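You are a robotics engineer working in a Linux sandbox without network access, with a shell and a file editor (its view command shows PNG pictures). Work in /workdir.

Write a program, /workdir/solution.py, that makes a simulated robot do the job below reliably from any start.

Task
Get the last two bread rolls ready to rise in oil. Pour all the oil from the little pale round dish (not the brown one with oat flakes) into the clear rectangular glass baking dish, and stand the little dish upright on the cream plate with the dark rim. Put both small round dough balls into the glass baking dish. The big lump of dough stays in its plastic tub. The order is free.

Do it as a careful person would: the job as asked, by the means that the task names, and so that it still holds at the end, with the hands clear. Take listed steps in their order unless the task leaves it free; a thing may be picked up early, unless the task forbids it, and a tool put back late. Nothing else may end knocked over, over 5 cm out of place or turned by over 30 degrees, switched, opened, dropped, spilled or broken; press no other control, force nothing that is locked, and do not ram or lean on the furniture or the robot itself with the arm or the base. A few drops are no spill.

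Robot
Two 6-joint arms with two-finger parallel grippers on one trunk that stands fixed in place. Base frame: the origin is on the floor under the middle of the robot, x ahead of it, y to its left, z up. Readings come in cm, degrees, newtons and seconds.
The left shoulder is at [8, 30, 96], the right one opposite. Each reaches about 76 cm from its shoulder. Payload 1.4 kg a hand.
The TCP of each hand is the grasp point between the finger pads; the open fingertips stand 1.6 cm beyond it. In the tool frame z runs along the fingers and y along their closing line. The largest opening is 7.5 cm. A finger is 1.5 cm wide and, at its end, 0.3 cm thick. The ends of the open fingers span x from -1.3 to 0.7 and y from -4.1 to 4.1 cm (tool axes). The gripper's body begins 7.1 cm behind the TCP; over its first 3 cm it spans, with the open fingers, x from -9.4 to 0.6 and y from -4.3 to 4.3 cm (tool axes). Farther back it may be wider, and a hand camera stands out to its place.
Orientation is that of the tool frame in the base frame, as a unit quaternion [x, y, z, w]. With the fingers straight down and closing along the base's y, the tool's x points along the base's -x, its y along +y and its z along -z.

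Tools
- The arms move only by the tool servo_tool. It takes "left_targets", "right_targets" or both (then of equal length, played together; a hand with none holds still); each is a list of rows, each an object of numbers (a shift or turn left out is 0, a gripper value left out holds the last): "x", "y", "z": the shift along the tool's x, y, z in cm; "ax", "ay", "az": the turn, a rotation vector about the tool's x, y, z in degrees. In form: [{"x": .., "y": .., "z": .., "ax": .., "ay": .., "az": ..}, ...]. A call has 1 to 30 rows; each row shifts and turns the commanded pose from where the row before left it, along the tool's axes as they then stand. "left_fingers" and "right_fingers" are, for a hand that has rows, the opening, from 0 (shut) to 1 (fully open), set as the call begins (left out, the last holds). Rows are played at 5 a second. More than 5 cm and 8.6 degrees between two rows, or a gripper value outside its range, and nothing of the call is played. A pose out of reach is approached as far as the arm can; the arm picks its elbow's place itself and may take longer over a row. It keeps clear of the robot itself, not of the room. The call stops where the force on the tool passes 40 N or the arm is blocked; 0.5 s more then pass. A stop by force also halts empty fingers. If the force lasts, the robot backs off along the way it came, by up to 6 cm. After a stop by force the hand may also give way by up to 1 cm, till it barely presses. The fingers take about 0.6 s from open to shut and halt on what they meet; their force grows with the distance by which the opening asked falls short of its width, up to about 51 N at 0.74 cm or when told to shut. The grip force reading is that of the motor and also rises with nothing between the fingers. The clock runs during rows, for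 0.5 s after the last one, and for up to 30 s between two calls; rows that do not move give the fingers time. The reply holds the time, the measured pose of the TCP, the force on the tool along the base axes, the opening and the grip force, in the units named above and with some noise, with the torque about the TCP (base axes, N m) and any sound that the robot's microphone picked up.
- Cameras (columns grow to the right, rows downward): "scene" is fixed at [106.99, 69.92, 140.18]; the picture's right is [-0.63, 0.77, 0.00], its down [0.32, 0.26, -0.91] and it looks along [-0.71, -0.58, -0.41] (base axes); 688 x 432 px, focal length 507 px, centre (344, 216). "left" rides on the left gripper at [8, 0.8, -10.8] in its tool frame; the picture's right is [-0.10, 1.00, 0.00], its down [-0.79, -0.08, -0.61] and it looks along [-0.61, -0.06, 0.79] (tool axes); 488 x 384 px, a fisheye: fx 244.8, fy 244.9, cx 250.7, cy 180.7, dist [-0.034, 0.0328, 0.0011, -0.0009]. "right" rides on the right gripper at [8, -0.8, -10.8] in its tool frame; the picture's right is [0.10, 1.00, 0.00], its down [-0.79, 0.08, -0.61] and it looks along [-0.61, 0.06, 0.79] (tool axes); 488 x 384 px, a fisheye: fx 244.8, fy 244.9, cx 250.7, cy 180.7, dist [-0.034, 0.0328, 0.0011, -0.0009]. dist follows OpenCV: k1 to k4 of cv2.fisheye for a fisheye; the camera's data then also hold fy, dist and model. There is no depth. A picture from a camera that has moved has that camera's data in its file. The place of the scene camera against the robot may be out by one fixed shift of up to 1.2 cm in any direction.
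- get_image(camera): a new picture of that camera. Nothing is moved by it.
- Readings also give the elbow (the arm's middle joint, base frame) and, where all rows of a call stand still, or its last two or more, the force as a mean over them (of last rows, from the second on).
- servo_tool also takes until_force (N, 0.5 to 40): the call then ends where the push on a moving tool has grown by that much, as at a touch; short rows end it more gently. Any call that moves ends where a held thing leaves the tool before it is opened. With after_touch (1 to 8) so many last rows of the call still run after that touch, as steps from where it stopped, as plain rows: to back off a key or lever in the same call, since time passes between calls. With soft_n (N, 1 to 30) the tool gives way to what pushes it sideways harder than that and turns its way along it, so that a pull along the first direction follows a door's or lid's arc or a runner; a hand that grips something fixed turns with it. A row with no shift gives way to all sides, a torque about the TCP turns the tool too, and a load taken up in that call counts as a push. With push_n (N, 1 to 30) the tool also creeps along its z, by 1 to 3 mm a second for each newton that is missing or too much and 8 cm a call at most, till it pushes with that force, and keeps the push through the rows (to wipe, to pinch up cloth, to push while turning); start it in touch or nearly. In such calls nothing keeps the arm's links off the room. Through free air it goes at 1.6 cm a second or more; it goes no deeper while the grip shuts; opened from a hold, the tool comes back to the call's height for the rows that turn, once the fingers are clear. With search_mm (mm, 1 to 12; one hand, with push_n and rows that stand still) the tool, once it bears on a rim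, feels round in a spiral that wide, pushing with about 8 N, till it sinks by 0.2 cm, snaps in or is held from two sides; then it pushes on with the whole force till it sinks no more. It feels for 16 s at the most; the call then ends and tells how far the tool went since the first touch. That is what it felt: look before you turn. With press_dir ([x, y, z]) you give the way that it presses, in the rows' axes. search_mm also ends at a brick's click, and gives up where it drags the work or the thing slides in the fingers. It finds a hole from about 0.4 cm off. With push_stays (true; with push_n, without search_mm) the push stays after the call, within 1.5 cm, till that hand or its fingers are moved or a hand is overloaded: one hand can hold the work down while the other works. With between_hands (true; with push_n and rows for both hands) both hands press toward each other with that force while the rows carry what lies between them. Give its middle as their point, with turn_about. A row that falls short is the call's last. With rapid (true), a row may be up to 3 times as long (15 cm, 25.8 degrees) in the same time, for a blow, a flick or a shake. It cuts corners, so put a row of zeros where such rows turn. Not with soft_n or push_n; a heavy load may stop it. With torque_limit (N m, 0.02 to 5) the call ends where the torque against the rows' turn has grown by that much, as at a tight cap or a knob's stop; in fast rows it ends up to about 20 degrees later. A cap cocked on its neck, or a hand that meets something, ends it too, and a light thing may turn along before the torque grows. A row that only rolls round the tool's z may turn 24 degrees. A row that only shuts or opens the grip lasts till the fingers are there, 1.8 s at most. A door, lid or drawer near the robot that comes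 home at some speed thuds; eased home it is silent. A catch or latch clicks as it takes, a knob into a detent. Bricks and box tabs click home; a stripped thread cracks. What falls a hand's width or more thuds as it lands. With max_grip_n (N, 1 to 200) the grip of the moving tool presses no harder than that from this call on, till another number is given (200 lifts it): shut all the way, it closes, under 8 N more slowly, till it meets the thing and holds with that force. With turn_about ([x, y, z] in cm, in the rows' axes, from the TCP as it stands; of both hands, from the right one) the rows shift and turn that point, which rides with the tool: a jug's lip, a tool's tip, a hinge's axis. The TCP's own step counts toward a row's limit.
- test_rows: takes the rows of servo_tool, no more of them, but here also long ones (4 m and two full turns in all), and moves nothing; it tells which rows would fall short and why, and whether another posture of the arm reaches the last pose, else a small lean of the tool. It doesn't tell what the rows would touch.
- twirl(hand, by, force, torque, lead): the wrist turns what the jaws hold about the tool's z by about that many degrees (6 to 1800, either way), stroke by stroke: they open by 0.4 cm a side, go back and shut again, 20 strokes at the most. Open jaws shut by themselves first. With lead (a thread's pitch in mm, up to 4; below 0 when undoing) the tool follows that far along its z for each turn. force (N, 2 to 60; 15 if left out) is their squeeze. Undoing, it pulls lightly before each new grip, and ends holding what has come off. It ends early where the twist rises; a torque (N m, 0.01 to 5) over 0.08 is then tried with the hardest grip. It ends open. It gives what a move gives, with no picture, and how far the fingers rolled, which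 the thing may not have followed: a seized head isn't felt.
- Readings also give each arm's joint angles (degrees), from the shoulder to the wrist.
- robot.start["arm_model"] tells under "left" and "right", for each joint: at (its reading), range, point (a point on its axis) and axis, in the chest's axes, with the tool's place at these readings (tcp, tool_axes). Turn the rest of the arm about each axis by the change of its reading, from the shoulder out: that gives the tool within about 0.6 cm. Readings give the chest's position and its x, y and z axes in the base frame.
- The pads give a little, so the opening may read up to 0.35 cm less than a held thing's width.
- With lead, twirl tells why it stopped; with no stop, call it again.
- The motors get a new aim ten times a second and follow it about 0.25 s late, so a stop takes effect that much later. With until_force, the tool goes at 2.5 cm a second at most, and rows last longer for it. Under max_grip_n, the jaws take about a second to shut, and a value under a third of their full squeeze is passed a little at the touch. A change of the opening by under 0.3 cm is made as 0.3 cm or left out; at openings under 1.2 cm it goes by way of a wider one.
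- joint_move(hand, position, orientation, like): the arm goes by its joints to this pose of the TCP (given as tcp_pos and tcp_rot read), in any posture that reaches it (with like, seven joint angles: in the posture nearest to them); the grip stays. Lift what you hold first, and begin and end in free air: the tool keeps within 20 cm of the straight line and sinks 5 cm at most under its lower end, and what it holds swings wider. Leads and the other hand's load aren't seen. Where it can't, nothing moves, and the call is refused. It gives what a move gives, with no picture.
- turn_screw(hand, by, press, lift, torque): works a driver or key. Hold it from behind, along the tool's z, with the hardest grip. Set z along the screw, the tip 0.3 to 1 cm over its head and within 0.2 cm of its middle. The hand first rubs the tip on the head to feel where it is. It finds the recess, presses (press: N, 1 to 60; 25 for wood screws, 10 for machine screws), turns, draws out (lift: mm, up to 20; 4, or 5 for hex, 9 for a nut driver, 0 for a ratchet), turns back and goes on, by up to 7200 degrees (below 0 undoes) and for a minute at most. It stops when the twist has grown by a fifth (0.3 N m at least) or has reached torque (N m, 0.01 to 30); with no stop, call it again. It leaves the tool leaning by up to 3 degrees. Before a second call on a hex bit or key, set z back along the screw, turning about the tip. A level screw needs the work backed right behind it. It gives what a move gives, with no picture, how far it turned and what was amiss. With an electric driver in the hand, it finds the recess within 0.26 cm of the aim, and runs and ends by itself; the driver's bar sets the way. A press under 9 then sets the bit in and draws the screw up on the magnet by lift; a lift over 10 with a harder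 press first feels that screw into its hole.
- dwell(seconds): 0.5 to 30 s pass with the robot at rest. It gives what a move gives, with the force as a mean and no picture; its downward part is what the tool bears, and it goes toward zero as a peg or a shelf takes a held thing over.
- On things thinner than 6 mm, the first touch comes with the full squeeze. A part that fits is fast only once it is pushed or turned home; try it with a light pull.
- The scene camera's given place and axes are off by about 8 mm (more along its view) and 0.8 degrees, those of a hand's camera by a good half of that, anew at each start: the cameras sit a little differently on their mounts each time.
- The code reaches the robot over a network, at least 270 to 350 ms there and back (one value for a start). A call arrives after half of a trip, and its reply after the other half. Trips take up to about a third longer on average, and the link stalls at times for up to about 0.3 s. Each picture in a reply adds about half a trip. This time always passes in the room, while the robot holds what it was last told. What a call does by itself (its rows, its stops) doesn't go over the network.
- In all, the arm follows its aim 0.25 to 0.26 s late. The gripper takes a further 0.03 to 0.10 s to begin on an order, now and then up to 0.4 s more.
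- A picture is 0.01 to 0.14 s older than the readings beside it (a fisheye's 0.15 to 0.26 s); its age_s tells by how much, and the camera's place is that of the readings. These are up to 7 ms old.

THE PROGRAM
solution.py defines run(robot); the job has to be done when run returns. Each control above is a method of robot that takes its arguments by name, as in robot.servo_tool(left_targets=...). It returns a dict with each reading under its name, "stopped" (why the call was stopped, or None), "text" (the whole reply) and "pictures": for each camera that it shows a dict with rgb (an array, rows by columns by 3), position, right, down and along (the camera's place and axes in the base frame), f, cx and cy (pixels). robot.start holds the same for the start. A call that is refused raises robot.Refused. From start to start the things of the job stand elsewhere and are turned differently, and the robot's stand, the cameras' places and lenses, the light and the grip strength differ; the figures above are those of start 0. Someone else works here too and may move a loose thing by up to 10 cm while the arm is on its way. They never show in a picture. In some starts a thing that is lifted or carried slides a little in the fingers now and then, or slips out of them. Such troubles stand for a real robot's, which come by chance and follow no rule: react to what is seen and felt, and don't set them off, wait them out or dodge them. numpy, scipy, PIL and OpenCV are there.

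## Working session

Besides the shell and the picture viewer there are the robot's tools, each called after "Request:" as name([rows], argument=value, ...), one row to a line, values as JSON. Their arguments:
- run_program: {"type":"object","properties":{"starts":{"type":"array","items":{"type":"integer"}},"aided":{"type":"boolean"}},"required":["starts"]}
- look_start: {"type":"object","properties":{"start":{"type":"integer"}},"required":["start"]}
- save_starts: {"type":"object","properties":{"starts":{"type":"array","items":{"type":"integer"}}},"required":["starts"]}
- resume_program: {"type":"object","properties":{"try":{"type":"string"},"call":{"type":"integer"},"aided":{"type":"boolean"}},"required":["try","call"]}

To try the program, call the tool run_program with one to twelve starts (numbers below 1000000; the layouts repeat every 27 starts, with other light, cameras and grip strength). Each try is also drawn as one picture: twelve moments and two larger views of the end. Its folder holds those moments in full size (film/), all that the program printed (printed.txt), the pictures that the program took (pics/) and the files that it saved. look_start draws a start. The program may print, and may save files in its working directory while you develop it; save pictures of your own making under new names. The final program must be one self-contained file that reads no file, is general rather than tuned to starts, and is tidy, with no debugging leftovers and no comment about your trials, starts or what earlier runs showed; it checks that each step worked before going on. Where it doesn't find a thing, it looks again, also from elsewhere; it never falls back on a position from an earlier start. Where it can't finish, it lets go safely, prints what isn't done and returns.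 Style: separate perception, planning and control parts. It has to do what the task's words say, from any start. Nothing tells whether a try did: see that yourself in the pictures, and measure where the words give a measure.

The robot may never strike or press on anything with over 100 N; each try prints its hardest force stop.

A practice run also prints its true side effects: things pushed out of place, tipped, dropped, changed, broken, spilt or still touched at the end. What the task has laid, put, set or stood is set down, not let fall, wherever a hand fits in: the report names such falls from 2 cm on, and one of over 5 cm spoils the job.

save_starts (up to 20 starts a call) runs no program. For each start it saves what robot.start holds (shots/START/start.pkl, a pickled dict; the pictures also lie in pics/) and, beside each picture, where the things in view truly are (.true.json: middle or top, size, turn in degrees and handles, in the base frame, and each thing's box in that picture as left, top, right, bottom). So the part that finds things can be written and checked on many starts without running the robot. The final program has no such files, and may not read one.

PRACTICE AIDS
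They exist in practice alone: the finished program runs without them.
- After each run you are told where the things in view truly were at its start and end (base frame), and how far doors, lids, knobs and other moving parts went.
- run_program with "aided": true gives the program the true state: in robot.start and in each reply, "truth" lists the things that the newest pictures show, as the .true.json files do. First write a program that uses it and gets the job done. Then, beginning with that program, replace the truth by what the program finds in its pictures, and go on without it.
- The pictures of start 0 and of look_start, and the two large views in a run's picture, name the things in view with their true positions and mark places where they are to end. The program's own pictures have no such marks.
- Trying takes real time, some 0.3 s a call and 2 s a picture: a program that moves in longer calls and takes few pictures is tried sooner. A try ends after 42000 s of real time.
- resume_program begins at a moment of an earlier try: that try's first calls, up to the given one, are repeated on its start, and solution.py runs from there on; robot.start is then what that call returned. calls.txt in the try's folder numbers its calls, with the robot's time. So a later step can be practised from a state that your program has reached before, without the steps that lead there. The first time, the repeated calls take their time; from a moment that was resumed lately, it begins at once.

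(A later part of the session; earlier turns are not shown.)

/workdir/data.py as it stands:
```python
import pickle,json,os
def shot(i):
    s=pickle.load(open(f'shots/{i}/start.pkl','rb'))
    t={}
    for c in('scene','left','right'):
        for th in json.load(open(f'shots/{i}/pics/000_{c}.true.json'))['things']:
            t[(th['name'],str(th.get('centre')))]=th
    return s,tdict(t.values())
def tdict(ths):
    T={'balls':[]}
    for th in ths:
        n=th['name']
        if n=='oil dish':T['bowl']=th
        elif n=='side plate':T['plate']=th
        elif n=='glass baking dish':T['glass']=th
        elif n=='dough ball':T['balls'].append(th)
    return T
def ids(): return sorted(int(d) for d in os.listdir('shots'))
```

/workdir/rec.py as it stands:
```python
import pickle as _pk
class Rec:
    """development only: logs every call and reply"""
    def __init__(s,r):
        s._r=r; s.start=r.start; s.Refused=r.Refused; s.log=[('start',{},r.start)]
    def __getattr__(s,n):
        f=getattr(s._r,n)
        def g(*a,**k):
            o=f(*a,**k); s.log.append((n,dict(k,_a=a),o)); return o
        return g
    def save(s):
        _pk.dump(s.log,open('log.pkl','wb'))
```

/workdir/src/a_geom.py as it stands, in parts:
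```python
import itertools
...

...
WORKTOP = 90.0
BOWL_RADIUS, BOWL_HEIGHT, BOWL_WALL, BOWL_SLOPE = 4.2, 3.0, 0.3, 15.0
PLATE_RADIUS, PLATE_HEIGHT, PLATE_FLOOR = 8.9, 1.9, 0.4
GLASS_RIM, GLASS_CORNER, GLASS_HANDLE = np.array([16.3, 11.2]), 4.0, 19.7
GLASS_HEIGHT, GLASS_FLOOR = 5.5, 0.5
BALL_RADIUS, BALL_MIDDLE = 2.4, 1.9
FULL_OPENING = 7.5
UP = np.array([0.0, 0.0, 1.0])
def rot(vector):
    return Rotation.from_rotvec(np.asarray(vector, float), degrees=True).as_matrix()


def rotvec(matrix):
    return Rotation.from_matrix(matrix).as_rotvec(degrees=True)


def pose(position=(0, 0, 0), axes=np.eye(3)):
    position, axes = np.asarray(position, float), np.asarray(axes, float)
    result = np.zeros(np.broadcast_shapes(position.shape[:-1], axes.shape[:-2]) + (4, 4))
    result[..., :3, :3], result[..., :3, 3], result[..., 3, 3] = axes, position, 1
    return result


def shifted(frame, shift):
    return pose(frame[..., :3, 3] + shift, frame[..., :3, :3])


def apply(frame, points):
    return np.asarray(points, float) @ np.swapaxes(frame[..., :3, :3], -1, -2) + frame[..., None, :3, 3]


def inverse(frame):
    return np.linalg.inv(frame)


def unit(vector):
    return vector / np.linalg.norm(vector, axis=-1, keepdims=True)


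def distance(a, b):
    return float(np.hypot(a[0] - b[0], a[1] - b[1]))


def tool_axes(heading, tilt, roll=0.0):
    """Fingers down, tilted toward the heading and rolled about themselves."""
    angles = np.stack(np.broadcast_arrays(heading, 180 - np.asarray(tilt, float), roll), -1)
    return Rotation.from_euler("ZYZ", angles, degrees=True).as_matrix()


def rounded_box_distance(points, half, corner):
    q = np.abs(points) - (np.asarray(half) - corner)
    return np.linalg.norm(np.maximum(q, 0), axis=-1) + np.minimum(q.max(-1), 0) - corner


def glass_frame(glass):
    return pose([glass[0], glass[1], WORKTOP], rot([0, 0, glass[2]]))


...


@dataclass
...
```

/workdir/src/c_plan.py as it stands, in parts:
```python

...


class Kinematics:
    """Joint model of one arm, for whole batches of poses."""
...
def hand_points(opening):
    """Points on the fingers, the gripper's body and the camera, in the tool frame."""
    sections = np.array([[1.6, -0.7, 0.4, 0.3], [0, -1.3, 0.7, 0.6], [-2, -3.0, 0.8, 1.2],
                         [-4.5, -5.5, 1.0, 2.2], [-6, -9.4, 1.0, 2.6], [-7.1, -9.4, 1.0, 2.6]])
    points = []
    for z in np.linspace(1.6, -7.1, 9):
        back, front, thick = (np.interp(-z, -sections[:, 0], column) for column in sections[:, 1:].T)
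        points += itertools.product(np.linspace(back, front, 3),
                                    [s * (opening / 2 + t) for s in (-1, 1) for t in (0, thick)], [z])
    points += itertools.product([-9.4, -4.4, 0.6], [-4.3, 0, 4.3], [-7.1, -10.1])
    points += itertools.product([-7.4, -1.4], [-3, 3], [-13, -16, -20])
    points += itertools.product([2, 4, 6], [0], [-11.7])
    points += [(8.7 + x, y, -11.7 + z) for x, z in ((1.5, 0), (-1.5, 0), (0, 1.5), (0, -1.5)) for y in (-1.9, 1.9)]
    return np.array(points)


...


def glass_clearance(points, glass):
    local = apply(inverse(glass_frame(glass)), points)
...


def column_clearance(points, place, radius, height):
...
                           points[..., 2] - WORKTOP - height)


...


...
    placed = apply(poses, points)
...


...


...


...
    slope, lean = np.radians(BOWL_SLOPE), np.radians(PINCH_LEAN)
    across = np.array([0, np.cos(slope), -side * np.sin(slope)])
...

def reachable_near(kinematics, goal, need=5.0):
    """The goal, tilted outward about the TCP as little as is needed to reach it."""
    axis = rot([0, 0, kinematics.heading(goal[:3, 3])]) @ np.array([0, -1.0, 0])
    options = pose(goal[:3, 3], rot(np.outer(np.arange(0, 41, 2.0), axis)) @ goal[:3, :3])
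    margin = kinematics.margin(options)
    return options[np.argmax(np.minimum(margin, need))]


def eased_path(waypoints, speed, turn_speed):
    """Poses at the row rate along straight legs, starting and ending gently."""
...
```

```bash
cd /workdir/src; python3 - <<'E'
s=open('a_geom.py').read()
s=s.replace("4.2, 3.0, 0.3, 20.0","4.2, 3.0, 0.3, 15.0").replace("PLATE_FLOOR = 8.9, 1.9, 0.6","PLATE_FLOOR = 8.9, 1.9, 0.4")
s=s.replace("from dataclasses import dataclass","from dataclasses import dataclass, field")
s+='''

def glass_frame(glass):
    return pose([glass[0], glass[1], WORKTOP], rot([0, 0, glass[2]]))


def depth_in_glass(places, glass):
    """How far inside the glass dish's rim these places lie, seen from above."""
    local = (np.asarray(places)[..., :2] - glass[:2]) @ rot([0, 0, glass[2]])[:2, :2]
    return -rounded_box_distance(local, GLASS_RIM, GLASS_CORNER)


@dataclass
class World:
    """Where the things were last seen: x and y, and for the glass dish also its turn."""
    bowl: np.ndarray = None
    plate: np.ndarray = None
    glass: np.ndarray = None
    balls: list = field(default_factory=list)
'''
open('a_geom.py','w').write(s)
s=open('c_plan.py').read()
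head=s[:s.index("def glass_frame")]
tail=s[s.index("def reachable_near"):]
mid='''def glass_clearance(points, glass):
    local = apply(inverse(glass_frame(glass)), points)
    above = local[..., 2] - GLASS_HEIGHT
    inside = depth_in_glass(points, glass) - 0.7 - 1.4 * np.clip(-above / GLASS_HEIGHT, 0, 1)
    outside = rounded_box_distance(local[..., :2], (GLASS_HANDLE, GLASS_RIM[1] + 0.7), 6.5)
    return corner_distance(np.maximum(inside, outside), above)


def column_clearance(points, place, radius, height):
    return corner_distance(np.linalg.norm(points[..., :2] - place[:2], axis=-1) - radius,
                           points[..., 2] - WORKTOP - height)


def corner_distance(sideways, above):
    return np.hypot(np.maximum(sideways, 0), np.maximum(above, 0)) + np.minimum(np.maximum(sideways, above), 0)


def clearance(poses, points, glass=None, bowl=None, plate=None, balls=()):
    """Least distance between the given things and the tool's points, for each pose."""
    placed = apply(poses, points)
    columns = [(bowl, BOWL_RADIUS, BOWL_HEIGHT + PLATE_FLOOR), (plate, PLATE_RADIUS, PLATE_HEIGHT)]
    columns += [(ball, BALL_RADIUS + 0.2, 2 * BALL_MIDDLE + GLASS_FLOOR) for ball in balls]
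    rooms = [column_clearance(placed, *column) for column in columns if column[0] is not None]
    if glass is not None:
        rooms.append(glass_clearance(placed, glass))
    return np.min(rooms, axis=(0, -1))


def grid(*axes):
    return np.array(list(itertools.product(*axes)), float)


def spin(degrees):
    return rot(np.multiply.outer(degrees, UP))


def bowl_pinch(side):
    """Tool pose that pinches the bowl's wall on one side, in the bowl's frame (rim centre, x ahead)."""
    slope, lean = np.radians(BOWL_SLOPE), np.radians(PINCH_LEAN)
    across = np.array([0, np.cos(slope), -side * np.sin(slope)])
    along = -np.cos(lean) * up_the_wall(side) + np.sin(lean) * np.array([1.0, 0, 0])
    position = np.array([-0.6, side * (BOWL_RADIUS - BOWL_WALL / 2), 0]) - (PINCH_DEPTH - 1.35) * up_the_wall(side)
    return pose(position, np.column_stack([np.cross(across, along), across, along]))


def up_the_wall(side):
    return np.array([0, side * np.sin(np.radians(BOWL_SLOPE)), np.cos(np.radians(BOWL_SLOPE))])


def bowl_points():
    rings = [(BOWL_RADIUS, 0), (3.5, -2), (2.2, -BOWL_HEIGHT)]
    return np.concatenate([spin(np.arange(0, 360, 22.5)) @ [radius, 0, z] for radius, z in rings])


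def plan_bowl_pick(kinematics, world, side):
    """The bowl's heading for the pinch, and the room that the hand has there."""
    swing = np.arange(-60, 61, 7.5)
    headings = kinematics.heading(world.bowl) + side * 15 + swing
    poses = pose([*world.bowl, WORKTOP + BOWL_HEIGHT], spin(headings)) @ bowl_pinch(side)
    room = clearance(poses, hand_points(PINCH_OPENING), world.glass, None, world.plate, world.balls)
    margin = np.minimum(kinematics.margin(poses), kinematics.margin(shifted(poses, CARRY_LIFT * UP)))
    score = np.where(margin > 3, np.minimum(room, 4) + 0.1 * np.minimum(margin, 15) - 0.01 * np.abs(swing), -np.inf)
    best = np.argmax(score)
    return headings[best], room[best] if margin[best] > 3 else -np.inf


def pour_poses(option, tilts, in_bowl):
    """Tool poses that tip the bowl over one point of its rim, as low as the glass dish allows."""
    x, y, first_heading, last_heading, direction = option
    lip = BOWL_RADIUS * spin(direction)[:, 0]
    headings = np.interp(tilts, [15, POUR_TILT], [first_heading, last_heading])
    axes = spin(headings) @ rot(np.outer(tilts, np.cross(UP, unit(lip))))
    bowl = pose(np.array([x, y, 0]) - axes @ lip, axes)
    lowest = apply(bowl, np.concatenate([bowl_points(), apply(in_bowl, PINCHING_HAND)]))[..., 2].min(1)
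    return shifted(bowl, np.outer(WORKTOP + GLASS_HEIGHT + 2.2 - lowest, UP)) @ in_bowl


def plan_pour(kinematics, glass, in_bowl):
    """Where and how to tip the bowl, and how far the oil then lands from the glass dish's wall."""
    side = np.sign(in_bowl[1, 3])
    choices = grid(np.arange(-10, 10.1, 2), np.arange(-6, 6.1, 2), (15, 40), (0, 15, 30), (95, 110, 125))
    places = apply(glass_frame(glass), choices[:, :3] * [1, 1, 0])[:, :2]
    headings = kinematics.heading(places)[:, None] + side * choices[:, 2:4]
    options = np.column_stack([places, headings, -side * choices[:, 4]])
    toward = spin(options[:, 2] + options[:, 4])[:, :2, 0]
    room = np.minimum(depth_in_glass(places - 1.5 * toward, glass), depth_in_glass(places + 2.5 * toward, glass))
    order = np.argsort(-room)
    for group in np.array_split(order, 8):
        poses = [pour_poses(option, np.linspace(0, POUR_TILT, 5), in_bowl) for option in options[group]]
        margin = kinematics.margin(poses).min(1)
        if margin.max() > 5:
            best = group[np.argmax(np.where(margin > 5, room[group] + 0.1 * np.minimum(margin, 15), -np.inf))]
            return options[best], room[best]
    return None, -np.inf


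def plan_bowl_place(kinematics, world, in_bowl):
    """The bowl's pose on the plate, near its middle, and the room that the hand has there."""
    side = np.sign(in_bowl[1, 3])
    choices = grid(np.arange(-60, 61, 7.5), (0, 0.75, 1.5, 2.25))
    heading = kinematics.heading(world.plate)
    middle = np.array([*world.plate, WORKTOP + PLATE_FLOOR + BOWL_HEIGHT])
    bowls = pose(middle - np.outer(choices[:, 1], spin(heading)[:, 0]), spin(heading + side * 25 + choices[:, 0]))
    poses = bowls @ in_bowl
    room = clearance(poses, hand_points(PINCH_OPENING), world.glass, balls=world.balls)
    margin = kinematics.margin(poses)
    score = np.minimum(room, 4) + 0.15 * np.minimum(margin, 20) - 0.01 * np.abs(choices[:, 0]) - 0.8 * choices[:, 1]
    best = np.argmax(np.where(margin > 3, score, -np.inf))
    return bowls[best], room[best] if margin[best] > 3 else -np.inf


def rate_oil_job(kinematics, world, side, full):
    """How comfortably one arm, pinching on one side, picks up, pours and sets down."""
    rating = min(plan_bowl_pick(kinematics, world, side)[1], 3.0)
    if rating < 0.3:
        return -np.inf
    if full:
        rating += min(plan_pour(kinematics, world.glass, bowl_pinch(side))[1], 8.0)
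    return rating + np.clip(plan_bowl_place(kinematics, world, bowl_pinch(side))[1], -6.0, 3.0)


def plan_ball_pick(kinematics, world, ball, opening):
    """Tool pose round the ball, and the room that the hand has there."""
    middle = np.array([*ball, WORKTOP + BALL_MIDDLE])
    choices = grid(np.arange(-45, 46, 15), np.arange(5, 56, 5), np.arange(-90, 91, 15))
    axes = tool_axes(kinematics.heading(middle) + choices[:, 0], choices[:, 1], choices[:, 2])
    points = hand_points(opening)
    fingers = points[:, 2] > -7.2
    lift = np.maximum(0, WORKTOP + 0.6 - apply(pose(middle, axes), points[fingers])[..., 2].min(1))
    poses = pose(middle + axes[:, :, 2] * (lift / axes[:, 2, 2])[:, None], axes)
    others = [other for other in world.balls if distance(other, ball) > BALL_RADIUS]
    room = np.minimum(clearance(poses, points, world.glass, world.bowl, world.plate, others),
                      apply(poses, points[~fingers])[..., 2].min(1) - WORKTOP + 0.5)
    margin = kinematics.margin(poses)
    score = (2 * np.minimum(room, 2.0) - 3 * np.maximum(lift - 0.5, 0) + 0.15 * np.minimum(margin, 15)
             - np.abs(choices - [0, 20, 0]) @ [0.01, 0.02, 0.005])
    best = np.argmax(np.where(margin > 3, score, -np.inf))
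    print('ball pick', choices[best], 'room %.1f lift %.1f margin %.1f' % (room[best], lift[best], margin[best]))
    return poses[best], room[best] if margin[best] > 3 else -np.inf


def plan_ball_place(kinematics, world, picked, in_tool, opening):
    """Tool pose that rests the ball on the glass dish's floor, much as it lay, and the room there."""
    choices = grid(np.arange(-10, 10.1, 2.5), (-3, 0, 3), np.arange(10, 51, 5), np.arange(-90, 91, 15))
    places = apply(glass_frame(world.glass), choices[:, :3] * [1, 1, 0] + [0, 0, GLASS_FLOOR + BALL_MIDDLE])
    axes = tool_axes(kinematics.heading(places), choices[:, 2], choices[:, 3])
    tipped = np.degrees(np.arccos(np.clip(axes[:, 2] @ picked[2, :3], -1, 1)))
    places, axes, tipped = (values[tipped < 35] for values in (places, axes, tipped))
    poses, points = pose(places - axes @ in_tool, axes), hand_points(opening)
    lift = np.maximum(0, WORKTOP + GLASS_FLOOR + 0.4 - apply(poses, points)[..., 2].min(1))
    poses = shifted(poses, np.outer(lift, UP))
    room = np.minimum(clearance(poses, points, world.glass, world.bowl, world.plate, world.balls),
                      depth_in_glass(places, world.glass) - 2 - BALL_RADIUS)
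    for other in world.balls:
        room = np.minimum(room, np.linalg.norm(places[:, :2] - other, axis=1) - 2 * BALL_RADIUS)
    margin = kinematics.margin(poses)
    score = 2 * np.minimum(room, 3.0) - 3 * lift + 0.15 * np.minimum(margin, 15) - 0.04 * tipped
    if not any(depth_in_glass(other, world.glass) > 0 for other in world.balls):
        score += 0.15 * np.minimum(np.linalg.norm(places[:, :2] - world.glass[:2], axis=1), 5.0)
    best = np.argmax(np.where(margin > 3, score, -np.inf))
    print('ball place', places[best], 'room %.1f lift %.1f margin %.1f tipped %.0f' % (room[best], lift[best], margin[best], tipped[best]))
    return poses[best], room[best] if margin[best] > 3 else -np.inf


def viewpoint(kinematics, target, back, height, tilt):
    """Tool pose from which the hand's camera looks down on the target, past the fingertips."""
    heading = kinematics.heading(target)
    reach = np.clip(distance(target, kinematics.base) - back, 24.0, 46.0)
    position = np.array([*kinematics.base, WORKTOP + height]) + reach * spin(heading)[:, 0]
    return reachable_near(kinematics, pose(position, tool_axes(heading, tilt)))


'''
consts='''

PINCH_LEAN, PINCH_DEPTH, PINCH_OPENING = 50.0, 1.3, 2.6
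CARRY_LIFT, POUR_TILT = 7.7, 112.0
'''
head=head.replace("    return np.array(points)\n\n\n","    return np.array(points)\n\n\nPINCHING_HAND = hand_points(0.5)\n\n\n")
open('c_plan.py','w').write(consts+head+mid+tail)
E
cat > d_ctrl.py <<'E'


class Arm:
    """Moves one hand through poses in the base frame and keeps its readings."""

    def __init__(self, robot, hand):
        self.robot, self.hand = robot, hand
        self.side = 1 if hand == "left" else -1
        self.kinematics = Kinematics(robot.start, hand)
        self.read(robot.start)
        self.aim = self.pose

    def read(self, reply):
        axes = Rotation.from_quat(reply[self.hand + "_tcp_rot"]).as_matrix()
        self.pose = pose(reply[self.hand + "_tcp_pos"], axes)
        self.opening = reply[self.hand + "_gripper_width"]
        self.stopped = reply["stopped"]
        self.reply = reply

    def play(self, path, opening=None, **options):
        steps = [inverse(a) @ b for a, b in zip([self.aim, *path], path)]
        rows = [dict(zip(("x", "y", "z", "ax", "ay", "az"), map(float, [*step[:3, 3], *rotvec(step[:3, :3])])))
                for step in steps]
        if opening is not None:
            options[self.hand + "_fingers"] = float(opening / FULL_OPENING)
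        for first in range(0, len(rows), 30):
            self.read(self.robot.servo_tool(**{self.hand + "_targets": rows[first:first + 30]}, **options))
            if self.stopped:
                break
        lag = inverse(path[-1]) @ self.pose
        arrived = not self.stopped and np.linalg.norm(lag[:3, 3]) < 2.5 and np.linalg.norm(rotvec(lag[:3, :3])) < 5
        self.aim = path[-1] if arrived else self.pose
        r = self.reply  # DEBUG
        print('  %s t=%.1f aim %s lag %s %s open %.2f F %s %s' % (self.hand, r['time_s'], path[-1][:3, 3], self.pose[:3, 3] - path[-1][:3, 3], rotvec(self.pose[:3, :3] @ path[-1][:3, :3].T), self.opening, r[self.hand + '_wrist_force'], self.stopped or ''))  # DEBUG
        return arrived

    def move(self, *waypoints, speed=18.0, turn_speed=38.0, **options):
        return self.play(eased_path([self.aim, *waypoints], speed, turn_speed), **options)

    def ahead_of(self, goal):
        """The aim that takes the hand to the goal while the joints lag as they do now."""
        return pose(goal[:3, 3] + self.aim[:3, 3] - self.pose[:3, 3],
                    goal[:3, :3] @ self.pose[:3, :3].T @ self.aim[:3, :3])

    def settle(self, goal, tolerance=0.2, tries=3):
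        for _ in range(tries):
            if np.linalg.norm(goal[:3, 3] - self.pose[:3, 3]) > tolerance:
                self.move(self.ahead_of(goal), speed=4.0, turn_speed=10.0)

    def grip(self, opening, rows=4, **options):
        return self.play([self.aim] * rows, opening, **options)
E
cat > e_aided.py <<'E'


np.set_printoptions(precision=2, suppress=True, linewidth=200)


def run(robot):
    robot = Rec(robot)
    try:
        go(robot)
    finally:
        robot.save()


def go(robot):
    L, R = Arm(robot, 'left'), Arm(robot, 'right')
    W = World()
    T = {}

    def pic(tag, *cams):
        for c in cams:
            r = robot.get_image(camera=c if isinstance(c, str) else c.hand)
            robot.log[-1][1]['tag'] = tag
            balls = []
            for t in r['truth']:
                if t['name'] == 'dough ball':
                    balls.append(t)
                else:
                    T[t['name']] = t
            if len(balls) == 2:
                T['balls'] = balls
        g = T['glass baking dish']
        W.glass = np.array([*g['centre'][:2], (g['yaw'] + 90) % 180 - 90])
        W.bowl = np.array(T['oil dish']['centre'][:2]); W.plate = np.array(T['side plate']['centre'][:2])
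        W.balls = [np.array(t['centre'][:2]) for t in T['balls']]
        b = T['oil dish']
        print('TRUTH', tag, 'bowl', b['centre'], b['tilt'], 'balls', [t['centre'] for t in T['balls']], 'glass', W.glass, 'plate', W.plate)

    def park(a):
        a.move(reachable_near(a.kinematics, pose([28, a.side * 46, 112], tool_axes(a.side * 5, 20))), opening=7.5)

    pic('first', 'scene')
    for a in L, R:
        if a.pose[2, 3] < 99:
            a.move(shifted(a.pose, (99 - a.pose[2, 3]) * UP))
    L.move(viewpoint(L.kinematics, W.glass[:2] + [0, 6], 18, 25, 22))
    pic('survey_glass', L)
    park(L)
    R.move(viewpoint(R.kinematics, W.bowl, 5, 20, 20))
    pic('survey_bowl', R, 'scene')
    rates = {(a, s): rate_oil_job(a.kinematics, W, s, True) + 0.1 * (s == a.side) + 0.3 * (a is R) for a in (L, R) for s in (-1, 1)}
    print({(a.hand, s): round(float(v), 1) for (a, s), v in rates.items()})
    A, side = max(rates, key=rates.get)
    O = L if A is R else R
    if A is L:
        park(R)
    G = bowl_pinch(side)
    for k in range(4):
        seen = W.bowl
        h, room = plan_bowl_pick(A.kinematics, W, side)
        print('pick', A.hand, side, h - A.kinematics.heading(W.bowl), room)
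        B = pose([*W.bowl, 93], spin(h))
        up = B[:3, :3] @ up_the_wall(side)
        A.move(shifted(B @ G, 9 * UP), opening=PINCH_OPENING)
        A.move(shifted(B @ G, 5.5 * up))
        pic('bowl_hover', A)
        if distance(seen, W.bowl) > 0.5:
            continue
        A.move(shifted(B @ G, 2.5 * up), speed=6)
        A.settle(shifted(B @ G, 2.5 * up), 0.3, 1)
        pic('bowl_near', A)
        if distance(seen, W.bowl) < 0.5:
            break
    A.move(A.ahead_of(shifted(B @ G, 0.3 * up)), speed=4)
    A.settle(B @ G)
    pic('bowl_at', A)
    A.grip(0, 5)
    pic('bowl_pinched', A)
    A.move(shifted(B @ G, CARRY_LIFT * UP), speed=6)
    pic('bowl_lifted', A, 'scene')
    option, room = plan_pour(A.kinematics, W.glass, G)
    print('pour', option, room)
    path = list(pour_poses(option, np.linspace(0, POUR_TILT, 57), G))
    A.move(path[0], speed=10)
    pic('pour0', A, O, 'scene')
    A.play(path[1:15])
    pic('pour28', 'scene')
    A.play(path[15:])
    robot.dwell(seconds=3)
    pic('pour_end', A, 'scene')
    A.play(path[-3::-3] + [path[0]])
    P, room = plan_bowl_place(A.kinematics, W, G)
    print('place', P[:3, 3], room)
    A.move(reachable_near(A.kinematics, shifted(P @ G, 7.5 * UP)))
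    pic('plate_high', A)
    P, room = plan_bowl_place(A.kinematics, W, G)
    A.move(reachable_near(A.kinematics, shifted(P @ G, 3.5 * UP)))
    pic('plate_hover', A)
    A.move(A.ahead_of(P @ G), speed=3)
    A.settle(P @ G, 0.3, 2)
    pic('plate_at', A)
    A.grip(PINCH_OPENING)
    up = P[:3, :3] @ up_the_wall(side)
    A.move(reachable_near(A.kinematics, shifted(P @ G, 4.5 * up)), speed=6)
    pic('plate_left', A)
    A.move(reachable_near(A.kinematics, shifted(P @ G, 9 * UP)), viewpoint(A.kinematics, W.plate, 14, 20, 20), opening=7.5)
    pic('plate_check', A, 'scene')
    if A is R:
        park(R)
    L.move(viewpoint(L.kinematics, W.glass[:2] + [0, 6], 18, 25, 22))
    pic('survey_balls', L)
    for k in range(5):
        balls = sorted([b for b in W.balls if depth_in_glass(b, W.glass) < 0], key=lambda b: b[0])
        if not balls:
            break
        ball = balls[0]
        P, room = plan_ball_pick(L.kinematics, W, ball, 6.6)
        L.move(reachable_near(L.kinematics, shifted(P, 9 * UP)), opening=6.6)
        pic('ball_hover', L)
        L.move(reachable_near(L.kinematics, shifted(P, 4.5 * UP)))
        pic('ball_near', L)
        if min(distance(b, ball) for b in W.balls) > 0.5:
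            L.move(reachable_near(L.kinematics, shifted(P, 9 * UP)))
            continue
        L.move(L.ahead_of(shifted(P, 0.3 * UP)), speed=6)
        L.settle(P, 0.3)
        pic('ball_at', L)
        L.grip(4.0)
        picked = L.pose
        in_tool = apply(inverse(L.pose), [[*ball, WORKTOP + BALL_MIDDLE]])[0]
        L.move(reachable_near(L.kinematics, shifted(P, 8 * UP)), speed=10)
        pic('ball_lifted', L)
        W.balls = [b for b in W.balls if distance(b, ball) > 3]
        Q, room = plan_ball_place(L.kinematics, W, picked, in_tool, 6.0)
        L.move(reachable_near(L.kinematics, shifted(Q, 7.5 * UP)))
        pic('ball_over', L)
        L.move(Q, speed=8)
        L.settle(Q, 0.4, 1)
        pic('ball_down', L)
        L.grip(6.0)
        L.move(reachable_near(L.kinematics, shifted(Q, 8 * UP)), speed=10)
        L.move(viewpoint(L.kinematics, W.glass[:2] + [0, 6], 18, 25, 22), opening=7.5)
        pic('survey_after', L, 'scene')
E
cd ..; cat src/a_geom.py src/c_plan.py src/d_ctrl.py rec.py src/e_aided.py > solution.py
python3 - <<'E' 2>&1 | cut -c1-200
import time, io, contextlib
from solution import *
from data import *
for i in range(27):
    s,T=shot(i); K={h:Kinematics(s,h) for h in('left','right')}
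    g=T['glass']; W=World(np.array(T['bowl']['centre'][:2]),np.array(T['plate']['centre'][:2]),np.array([*g['centre'][:2],(g['yaw']+90)%180-90]),sorted([np.array(t['centre'][:2]) for t in T['balls']],key=lambda b:b[0]))
    t=time.time()
    out=' '.join('%s%+d %.1f'%(h[0],sd,rate_oil_job(K[h],W,sd,True)) for h in K for sd in(-1,1))
    f=io.StringIO()
    with contextlib.redirect_stdout(f):
      for k in range(2):
        b=W.balls[0]; P,r=plan_ball_pick(K['left'],W,b,6.6); W.balls.pop(0)
        Q,r2=plan_ball_place(K['left'],W,P,apply(inverse(P),[[*b,91.9]])[0],6.0); W.balls.append(Q[:2,3])
    l=f.getvalue().split('\n')
    print(i,out,'|',l[0][10:45],l[1][33:42],'|',l[2][10:45],l[3][33:42],'%.1fs'%(time.time()-t))
E
```

```text
0 l-1 14.0 l+1 14.0 r-1 10.3 r+1 10.6 | [ 0. 20.  0.] room 2.9 lift 0.3 mar 5.4 lift  | [ 0. 25.  0.] room 2.9 lift 0.3 mar 3.8 lift  1.6s
1 l-1 14.0 l+1 14.0 r-1 12.1 r+1 11.8 | [ 0. 20.  0.] room 3.0 lift 0.3 mar 3.8 lift  | [ 0. 30.  0.] room 2.8 lift 0.3 mar 3.0 lift  1.6s
2 l-1 14.0 l+1 14.0 r-1 10.3 r+1 10.2 | [ 45.  10. -15.] room 2.3 lift 0.5  om 4.4 li | [-45.  50. -15.] room 2.0 lift 0.7  om 3.6 li 1.7s
3 l-1 14.0 l+1 14.0 r-1 14.0 r+1 14.0 | [ 0. 20.  0.] room 2.3 lift 0.3 mar om 3.8 li | [ 0. 20.  0.] room 3.2 lift 0.3 mar om 5.0 li 1.1s
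4 l-1 13.9 l+1 14.0 r-1 14.0 r+1 14.0 | [ 0. 20.  0.] room 2.7 lift 0.3 mar om 3.8 li | [ 0. 30.  0.] room 2.3 lift 0.3 mar om 3.0 li 1.0s
5 l-1 14.0 l+1 14.0 r-1 13.5 r+1 13.2 | [ 0. 20.  0.] room 2.2 lift 0.3 mar om 3.8 li | [-45.  50.  15.] room 1.9 lift 0.7  om 2.9 li 1.1s
6 l-1 14.0 l+1 14.0 r-1 14.0 r+1 14.0 | [ 0. 20.  0.] room 2.1 lift 0.3 mar om 3.8 li | [ 0. 30.  0.] room 3.1 lift 0.3 mar om 4.0 li 1.0s
7 l-1 14.0 l+1 14.0 r-1 14.0 r+1 14.0 | [ 0. 20.  0.] room 3.2 lift 0.3 mar om 3.8 li | [ 0. 30.  0.] room 3.5 lift 0.3 mar om 2.9 li 1.0s
8 l-1 14.0 l+1 14.0 r-1 14.0 r+1 13.9 | [ 0. 20.  0.] room 2.9 lift 0.3 mar 3.8 lift  | [ 0. 20.  0.] room 3.2 lift 0.3 mar 5.0 lift  1.2s
9 l-1 14.0 l+1 14.0 r-1 14.0 r+1 14.0 | [ 0. 20.  0.] room 4.0 lift 0.3 mar om 3.8 li | [ 0. 20.  0.] room 4.4 lift 0.3 mar om 4.4 li 1.0s
10 l-1 5.0 l+1 5.0 r-1 14.0 r+1 14.0 | [ 45.  15. -15.] room 2.4 lift 0.6  om 3.1 li | [-15.  40.   0.] room 2.6 lift 0.2  om 3.4 li 0.9s
11 l-1 14.0 l+1 14.0 r-1 14.0 r+1 14.0 | [ 0. 20.  0.] room 3.1 lift 0.3 mar 3.8 lift  | [ 0. 30.  0.] room 3.0 lift 0.3 mar 3.0 lift  1.1s
12 l-1 13.2 l+1 14.0 r-1 14.0 r+1 14.0 | [ 0. 20.  0.] room 3.2 lift 0.3 mar 3.8 lift  | [ 0. 30.  0.] room 3.2 lift 0.3 mar 3.0 lift  1.1s
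13 l-1 13.2 l+1 14.0 r-1 14.0 r+1 14.0 | [ 0. 20.  0.] room 3.2 lift 0.3 mar 3.8 lift  | [ 0. 30.  0.] room 3.2 lift 0.3 mar 2.9 lift  1.1s
14 l-1 14.0 l+1 14.0 r-1 -inf r+1 -inf | [ 0. 20.  0.] room 2.9 lift 0.3 mar 3.8 lift  | [ 0. 35.  0.] room 2.0 lift 0.2 mar 2.9 lift  2.0s
15 l-1 13.2 l+1 14.0 r-1 14.0 r+1 14.0 | [ 0. 20.  0.] room 3.2 lift 0.3 mar 3.8 lift  | [ 0. 30.  0.] room 3.2 lift 0.3 mar 2.9 lift  0.9s
16 l-1 14.0 l+1 14.0 r-1 10.3 r+1 10.6 | [ 45.  10. -15.] room 2.4 lift 0.5  4.4 lift  | [-45.  50. -15.] room 1.3 lift 0.7  3.4 lift  1.3s
17 l-1 5.0 l+1 5.0 r-1 10.2 r+1 11.0 | [ 30.  20. -30.] room 2.1 lift 0.9  om 3.3 li | [-30.  50.  15.] room 2.3 lift 0.7  om 2.5 li 1.3s
18 l-1 5.0 l+1 4.2 r-1 14.0 r+1 14.0 | [ 0. 20.  0.] room 5.3 lift 0.3 mar om 3.8 li | [ 0. 50.  0.] room 2.1 lift 0.0 mar om 1.4 li 0.8s
19 l-1 5.0 l+1 4.1 r-1 14.0 r+1 14.0 | [ 0. 20.  0.] room 6.0 lift 0.3 mar om 3.2 li | [ 0. 25.  0.] room 6.2 lift 0.3 mar om 3.0 li 1.0s
20 l-1 14.0 l+1 14.0 r-1 14.0 r+1 14.0 | [ 0. 15.  0.] room 2.0 lift 0.3 mar om 4.4 li | [-30.  40.   0.] room 2.1 lift 0.2  om 3.9 li 1.0s
21 l-1 14.0 l+1 14.0 r-1 12.1 r+1 11.8 | [ 0. 20.  0.] room 3.0 lift 0.3 mar 3.8 lift  | [ 0. 30.  0.] room 2.8 lift 0.3 mar 3.0 lift  1.5s
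22 l-1 14.0 l+1 14.0 r-1 14.0 r+1 14.0 | [ 15.   5. -30.] room 2.2 lift 0.5  om 3.1 li | [-45.  50.  15.] room 1.8 lift 0.7  om 3.0 li 0.9s
23 l-1 14.0 l+1 14.0 r-1 12.5 r+1 13.1 | [ 0. 20.  0.] room 3.5 lift 0.3 mar om 3.8 li | [ 0. 30.  0.] room 2.9 lift 0.3 mar om 2.9 li 1.3s
24 l-1 14.0 l+1 14.0 r-1 12.1 r+1 11.8 | [ 0. 20.  0.] room 3.0 lift 0.3 mar 3.8 lift  | [ 0. 30.  0.] room 2.8 lift 0.3 mar 2.9 lift  1.6s
25 l-1 14.0 l+1 13.1 r-1 14.0 r+1 14.0 | [ 0. 20.  0.] room 3.1 lift 0.3 mar 3.8 lift  | [ 0. 30.  0.] room 3.0 lift 0.3 mar 3.0 lift  1.1s
26 l-1 14.0 l+1 14.0 r-1 14.0 r+1 13.7 | [ 0. 20.  0.] room 3.8 lift 0.3 mar om 3.8 li | [ 0. 30.  0.] room 3.2 lift 0.3 mar om 2.9 li 1.2s
```

```bash
cd /workdir; python3 - <<'E'
s=open('src/e_aided.py').read()
s=s.replace("""    try:
        go(robot)
    finally:
        robot.save()""","""    import contextlib
    try:
        with open('dbg.txt', 'w') as f, contextlib.redirect_stdout(f):
            go(robot)
    finally:
        robot.save()""")
open('src/e_aided.py','w').write(s)
E
cat src/a_geom.py src/c_plan.py src/d_ctrl.py rec.py src/e_aided.py > solution.py
```

```text
(no output)
```

Request:
run_program(starts=[0,2,17,19,14,10,22,3], aided=true)

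```text
start 0: the program ran to its end; ended at 154 s after 87 calls; force stops 0; side effects: none; picture: runs/007_start0/film.png
truly, at the start (base frame, cm): oil dish middle [36.1, 9.3, 91.5], turned -84.0 degrees; glass baking dish middle [51.0, 30.0, 92.7], turned 0.0 degrees; side plate middle [57.0, 5.0, 90.9], turned -90.0 degrees; dough ball middle [55.9, 51.1, 91.5]; glass dish top [51.0, 30.0, 90.5], turned 0.0 degrees; dough ball middle [43.0, 50.9, 91.5]; middle bench cupboard drawer middle [55.0, 40.0, 77.9], slid to 0.0 (shut 0.0, open 47.5)
truly, at the end (base frame, cm): oil dish middle [57.5, 4.5, 91.9], turned -125.0 degrees; glass baking dish middle [51.0, 30.0, 92.7], turned 0.0 degrees; side plate middle [57.0, 5.0, 90.9], turned -90.0 degrees; dough ball middle [47.3, 36.8, 92.2]; glass dish top [51.0, 30.0, 90.5], turned 0.0 degrees; dough ball middle [55.5, 30.1, 92.0]; middle bench cupboard drawer middle [55.0, 40.0, 77.9], slid to 0.0 (shut 0.0, open 47.5)
truly, parts that move: middle bench cupboard drawer slides from 0 (shut) to 475 (open) mm: 0 at the start, 0 to 0 on the way, 0 at the end; right bench cupboard drawer slides from 0 (shut) to 475 (open) mm: 0 at the start, 0 to 0 on the way, 0 at the end; kitchen scale tare button slides from 0 (shut) to 2 (open) mm: -0 at the start, -0 to -0 on the way, -0 at the end

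start 2: the program ran to its end; ended at 167 s after 89 calls; force stops 0; side effects: none; picture: runs/007_start2/film.png
truly, at the start (base frame, cm): oil dish middle [46.6, 0.8, 91.5], turned -172.0 degrees; glass baking dish middle [53.5, 29.2, 92.7], turned 175.0 degrees; side plate middle [62.0, 0.0, 90.9], turned -90.0 degrees; dough ball middle [60.9, 46.1, 91.5]; glass dish top [53.5, 29.2, 90.5], turned 175.0 degrees; dough ball middle [48.0, 45.9, 91.5]; right bench cupboard drawer middle [60.0, -25.0, 77.9], slid to 0.0 (shut 0.0, open 47.5)
truly, at the end (base frame, cm): oil dish middle [62.0, 0.4, 91.9], turned -160.0 degrees; glass baking dish middle [53.5, 29.2, 92.7], turned 175.0 degrees; side plate middle [62.0, 0.0, 90.9], turned -90.0 degrees; dough ball middle [59.8, 25.7, 92.0]; glass dish top [53.5, 29.2, 90.5], turned 175.0 degrees; dough ball middle [46.5, 30.1, 92.0]; middle bench cupboard drawer middle [60.0, 35.0, 77.9], slid to 0.0 (shut 0.0, open 47.5)
truly, parts that move: right bench cupboard drawer slides from 0 (shut) to 475 (open) mm: 0 at the start, 0 to 0 on the way, 0 at the end; middle bench cupboard drawer slides from 0 (shut) to 475 (open) mm: 0 at the start, 0 to 0 on the way, 0 at the end

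start 17: the program ran to its end; ended at 167 s after 91 calls; force stops 0; side effects: none; picture: runs/007_start17/film.png
truly, at the start (base frame, cm): oil dish middle [53.9, -15.5, 91.5], turned 51.0 degrees; glass baking dish middle [63.8, 17.9, 92.7], turned 172.0 degrees; side plate middle [72.0, -10.0, 90.9], turned -90.0 degrees; dough ball middle [70.9, 36.1, 91.5]; glass dish top [63.8, 17.9, 90.5], turned 172.0 degrees; dough ball middle [58.0, 35.9, 91.5]; right bench cupboard drawer middle [70.0, -35.0, 77.9], slid to 0.0 (shut 0.0, open 47.5); middle bench cupboard drawer middle [70.0, 25.0, 77.9], slid to 0.0 (shut 0.0, open 47.5)
truly, at the end (base frame, cm): oil dish middle [71.5, -10.3, 91.9], turned 61.0 degrees; glass baking dish middle [63.8, 17.9, 92.7], turned 172.0 degrees; side plate middle [72.0, -10.0, 90.9], turned -90.0 degrees; dough ball middle [66.3, 21.0, 92.0]; glass dish top [63.8, 17.9, 90.5], turned 172.0 degrees; dough ball middle [56.4, 19.2, 92.0]; middle bench cupboard drawer middle [70.0, 25.0, 77.9], slid to 0.0 (shut 0.0, open 47.5)
truly, parts that move: right bench cupboard drawer slides from 0 (shut) to 475 (open) mm: 0 at the start, 0 to 0 on the way, 0 at the end; middle bench cupboard drawer slides from 0 (shut) to 475 (open) mm: 0 at the start, 0 to 0 on the way, 0 at the end; kitchen scale tare button slides from 0 (shut) to 2 (open) mm: -0 at the start, -0 to -0 on the way, -0 at the end

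start 19: the program ran to its end; ended at 156 s after 88 calls; force stops 0; side effects: none; picture: runs/007_start19/film.png
truly, at the start (base frame, cm): oil dish middle [42.5, -18.4, 91.5], turned 159.0 degrees; glass baking dish middle [51.3, 2.7, 92.7], turned -1.0 degrees; side plate middle [62.0, -20.0, 90.9], turned -90.0 degrees; dough ball middle [60.9, 26.1, 91.5]; glass dish top [51.3, 2.7, 90.5], turned -1.0 degrees; dough ball middle [48.0, 25.9, 91.5]; right bench cupboard drawer middle [60.0, -45.0, 77.9], slid to 0.0 (shut 0.0, open 47.5); middle bench cupboard drawer middle [60.0, 15.0, 77.9], slid to 0.0 (shut 0.0, open 47.5)
truly, at the end (base frame, cm): oil dish middle [61.9, -19.8, 91.9], turned 144.0 degrees; glass baking dish middle [51.3, 2.7, 92.7], turned -1.0 degrees; side plate middle [62.0, -20.0, 90.9], turned -90.0 degrees; dough ball middle [54.1, 2.7, 92.1]; glass dish top [51.3, 2.7, 90.5], turned -1.0 degrees; dough ball middle [44.1, 3.5, 92.0]; middle bench cupboard drawer middle [60.0, 15.0, 77.9], slid to 0.0 (shut 0.0, open 47.5)
truly, parts that move: right bench cupboard drawer slides from 0 (shut) to 475 (open) mm: 0 at the start, 0 to 0 on the way, 0 at the end; middle bench cupboard drawer slides from 0 (shut) to 475 (open) mm: 0 at the start, 0 to 0 on the way, 0 at the end; kitchen scale tare button slides from 0 (shut) to 2 (open) mm: -0 at the start, -0 to -0 on the way, -0 at the end

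start 14: the program ran to its end; ended at 163 s after 87 calls; force stops 0; side effects: none; picture: runs/007_start14/film.png
truly, at the start (base frame, cm): oil dish middle [43.6, 3.8, 91.5], turned 21.0 degrees; glass baking dish middle [56.0, 30.0, 92.7], turned 0.0 degrees; side plate middle [62.0, 5.0, 90.9], turned -90.0 degrees; dough ball middle [60.9, 51.1, 91.5]; glass dish top [56.0, 30.0, 90.5], turned 0.0 degrees; dough ball middle [48.0, 50.9, 91.5]; right bench cupboard drawer middle [60.0, -20.0, 77.9], slid to 0.0 (shut 0.0, open 47.5)
truly, at the end (base frame, cm): oil dish middle [61.7, 4.8, 91.9], turned 30.0 degrees; glass baking dish middle [56.0, 30.0, 92.7], turned 0.0 degrees; side plate middle [62.0, 5.0, 90.9], turned -90.0 degrees; dough ball middle [58.2, 30.1, 92.0]; glass dish top [56.0, 30.0, 90.5], turned 0.0 degrees; dough ball middle [48.4, 29.9, 92.0]; middle bench cupboard drawer middle [60.0, 40.0, 77.9], slid to 0.0 (shut 0.0, open 47.5)
truly, parts that move: right bench cupboard drawer slides from 0 (shut) to 475 (open) mm: 0 at the start, 0 to 0 on the way, 0 at the end; middle bench cupboard drawer slides from 0 (shut) to 475 (open) mm: 0 at the start, 0 to 0 on the way, 0 at the end; kitchen scale tare button slides from 0 (shut) to 2 (open) mm: -0 at the start, -0 to -0 on the way, -0 at the end

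start 10: the program ran to its end; ended at 166 s after 91 calls; force stops 0; side effects: none; picture: runs/007_start10/film.png
truly, at the start (base frame, cm): oil dish middle [51.1, -11.3, 91.5], turned 92.0 degrees; glass baking dish middle [56.4, 12.4, 92.7], turned 173.0 degrees; side plate middle [67.0, -15.0, 90.9], turned -90.0 degrees; dough ball middle [65.9, 31.1, 91.5]; glass dish top [56.4, 12.4, 90.5], turned 173.0 degrees; dough ball middle [53.0, 30.9, 91.5]; right bench cupboard drawer middle [65.0, -40.0, 77.9], slid to 0.0 (shut 0.0, open 47.5); middle bench cupboard drawer middle [65.0, 20.0, 77.9], slid to 0.0 (shut 0.0, open 47.5)
truly, at the end (base frame, cm): oil dish middle [67.0, -15.0, 91.9], turned 75.0 degrees; glass baking dish middle [56.4, 12.4, 92.7], turned 173.0 degrees; side plate middle [67.0, -15.0, 90.9], turned -90.0 degrees; dough ball middle [58.2, 9.4, 92.1]; glass dish top [56.4, 12.4, 90.5], turned 173.0 degrees; dough ball middle [51.4, 13.0, 92.0]
truly, parts that move: right bench cupboard drawer slides from 0 (shut) to 475 (open) mm: 0 at the start, 0 to 0 on the way, 0 at the end; middle bench cupboard drawer slides from 0 (shut) to 475 (open) mm: 0 at the start, 0 to 0 on the way, 0 at the end; kitchen scale tare button slides from 0 (shut) to 2 (open) mm: -0 at the start, -0 to -0 on the way, -0 at the end

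start 22: the program ran to its end; ended at 189 s after 112 calls; force stops 0; side effects: none; picture: runs/007_start22/film.png
truly, at the start (base frame, cm): oil dish middle [44.1, -7.0, 91.5], turned 20.0 degrees; glass baking dish middle [50.3, 23.2, 92.7], turned 4.0 degrees; side plate middle [62.0, -5.0, 90.9], turned -90.0 degrees; dough ball middle [60.9, 41.1, 91.5]; glass dish top [50.3, 23.2, 90.5], turned 4.0 degrees; dough ball middle [48.0, 40.9, 91.5]; right bench cupboard drawer middle [60.0, -30.0, 77.9], slid to 0.0 (shut 0.0, open 47.5)
truly, at the end (base frame, cm): oil dish middle [61.5, -6.5, 91.9], turned 1.0 degrees; glass baking dish middle [50.3, 23.2, 92.7], turned 4.0 degrees; side plate middle [61.9, -5.6, 90.9], turned -88.0 degrees; dough ball middle [56.7, 23.9, 92.0]; glass dish top [50.3, 23.2, 90.5], turned 4.0 degrees; dough ball middle [43.4, 19.4, 92.0]
truly, parts that move: right bench cupboard drawer slides from 0 (shut) to 475 (open) mm: 0 at the start, 0 to 0 on the way, 0 at the end; middle bench cupboard drawer slides from 0 (shut) to 475 (open) mm: 0 at the start, 0 to 0 on the way, 0 at the end

start 3: the program ran to its end; ended at 251 s after 142 calls; force stops 0; side effects: none; picture: runs/007_start3/film.png
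truly, at the start (base frame, cm): oil dish middle [36.1, -14.0, 91.5], turned 47.0 degrees; glass baking dish middle [46.2, 20.5, 92.7], turned 177.0 degrees; side plate middle [57.0, -5.0, 90.9], turned -90.0 degrees; dough ball middle [55.9, 41.1, 91.5]; glass dish top [46.2, 20.5, 90.5], turned 177.0 degrees; dough ball middle [43.0, 40.9, 91.5]; right bench cupboard drawer middle [55.0, -30.0, 77.9], slid to 0.0 (shut 0.0, open 47.5); middle bench cupboard drawer middle [55.0, 30.0, 77.9], slid to 0.0 (shut 0.0, open 47.5)
truly, at the end (base frame, cm): oil dish middle [56.8, -4.9, 91.9], turned 37.0 degrees; glass baking dish middle [46.2, 20.5, 92.7], turned 177.0 degrees; side plate middle [57.0, -5.0, 90.9], turned -90.0 degrees; dough ball middle [55.5, 37.7, 91.6]; glass dish top [46.2, 20.5, 90.5], turned 177.0 degrees; dough ball middle [41.6, 21.1, 92.0]; middle bench cupboard drawer middle [55.0, 30.0, 77.9], slid to 0.0 (shut 0.0, open 47.5)
truly, parts that move: right bench cupboard drawer slides from 0 (shut) to 475 (open) mm: 0 at the start, 0 to 0 on the way, 0 at the end; middle bench cupboard drawer slides from 0 (shut) to 475 (open) mm: 0 at the start, 0 to 0 on the way, 0 at the end; kitchen scale tare button slides from 0 (shut) to 2 (open) mm: -0 at the start, -0 to -0 on the way, -0 at the end
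```

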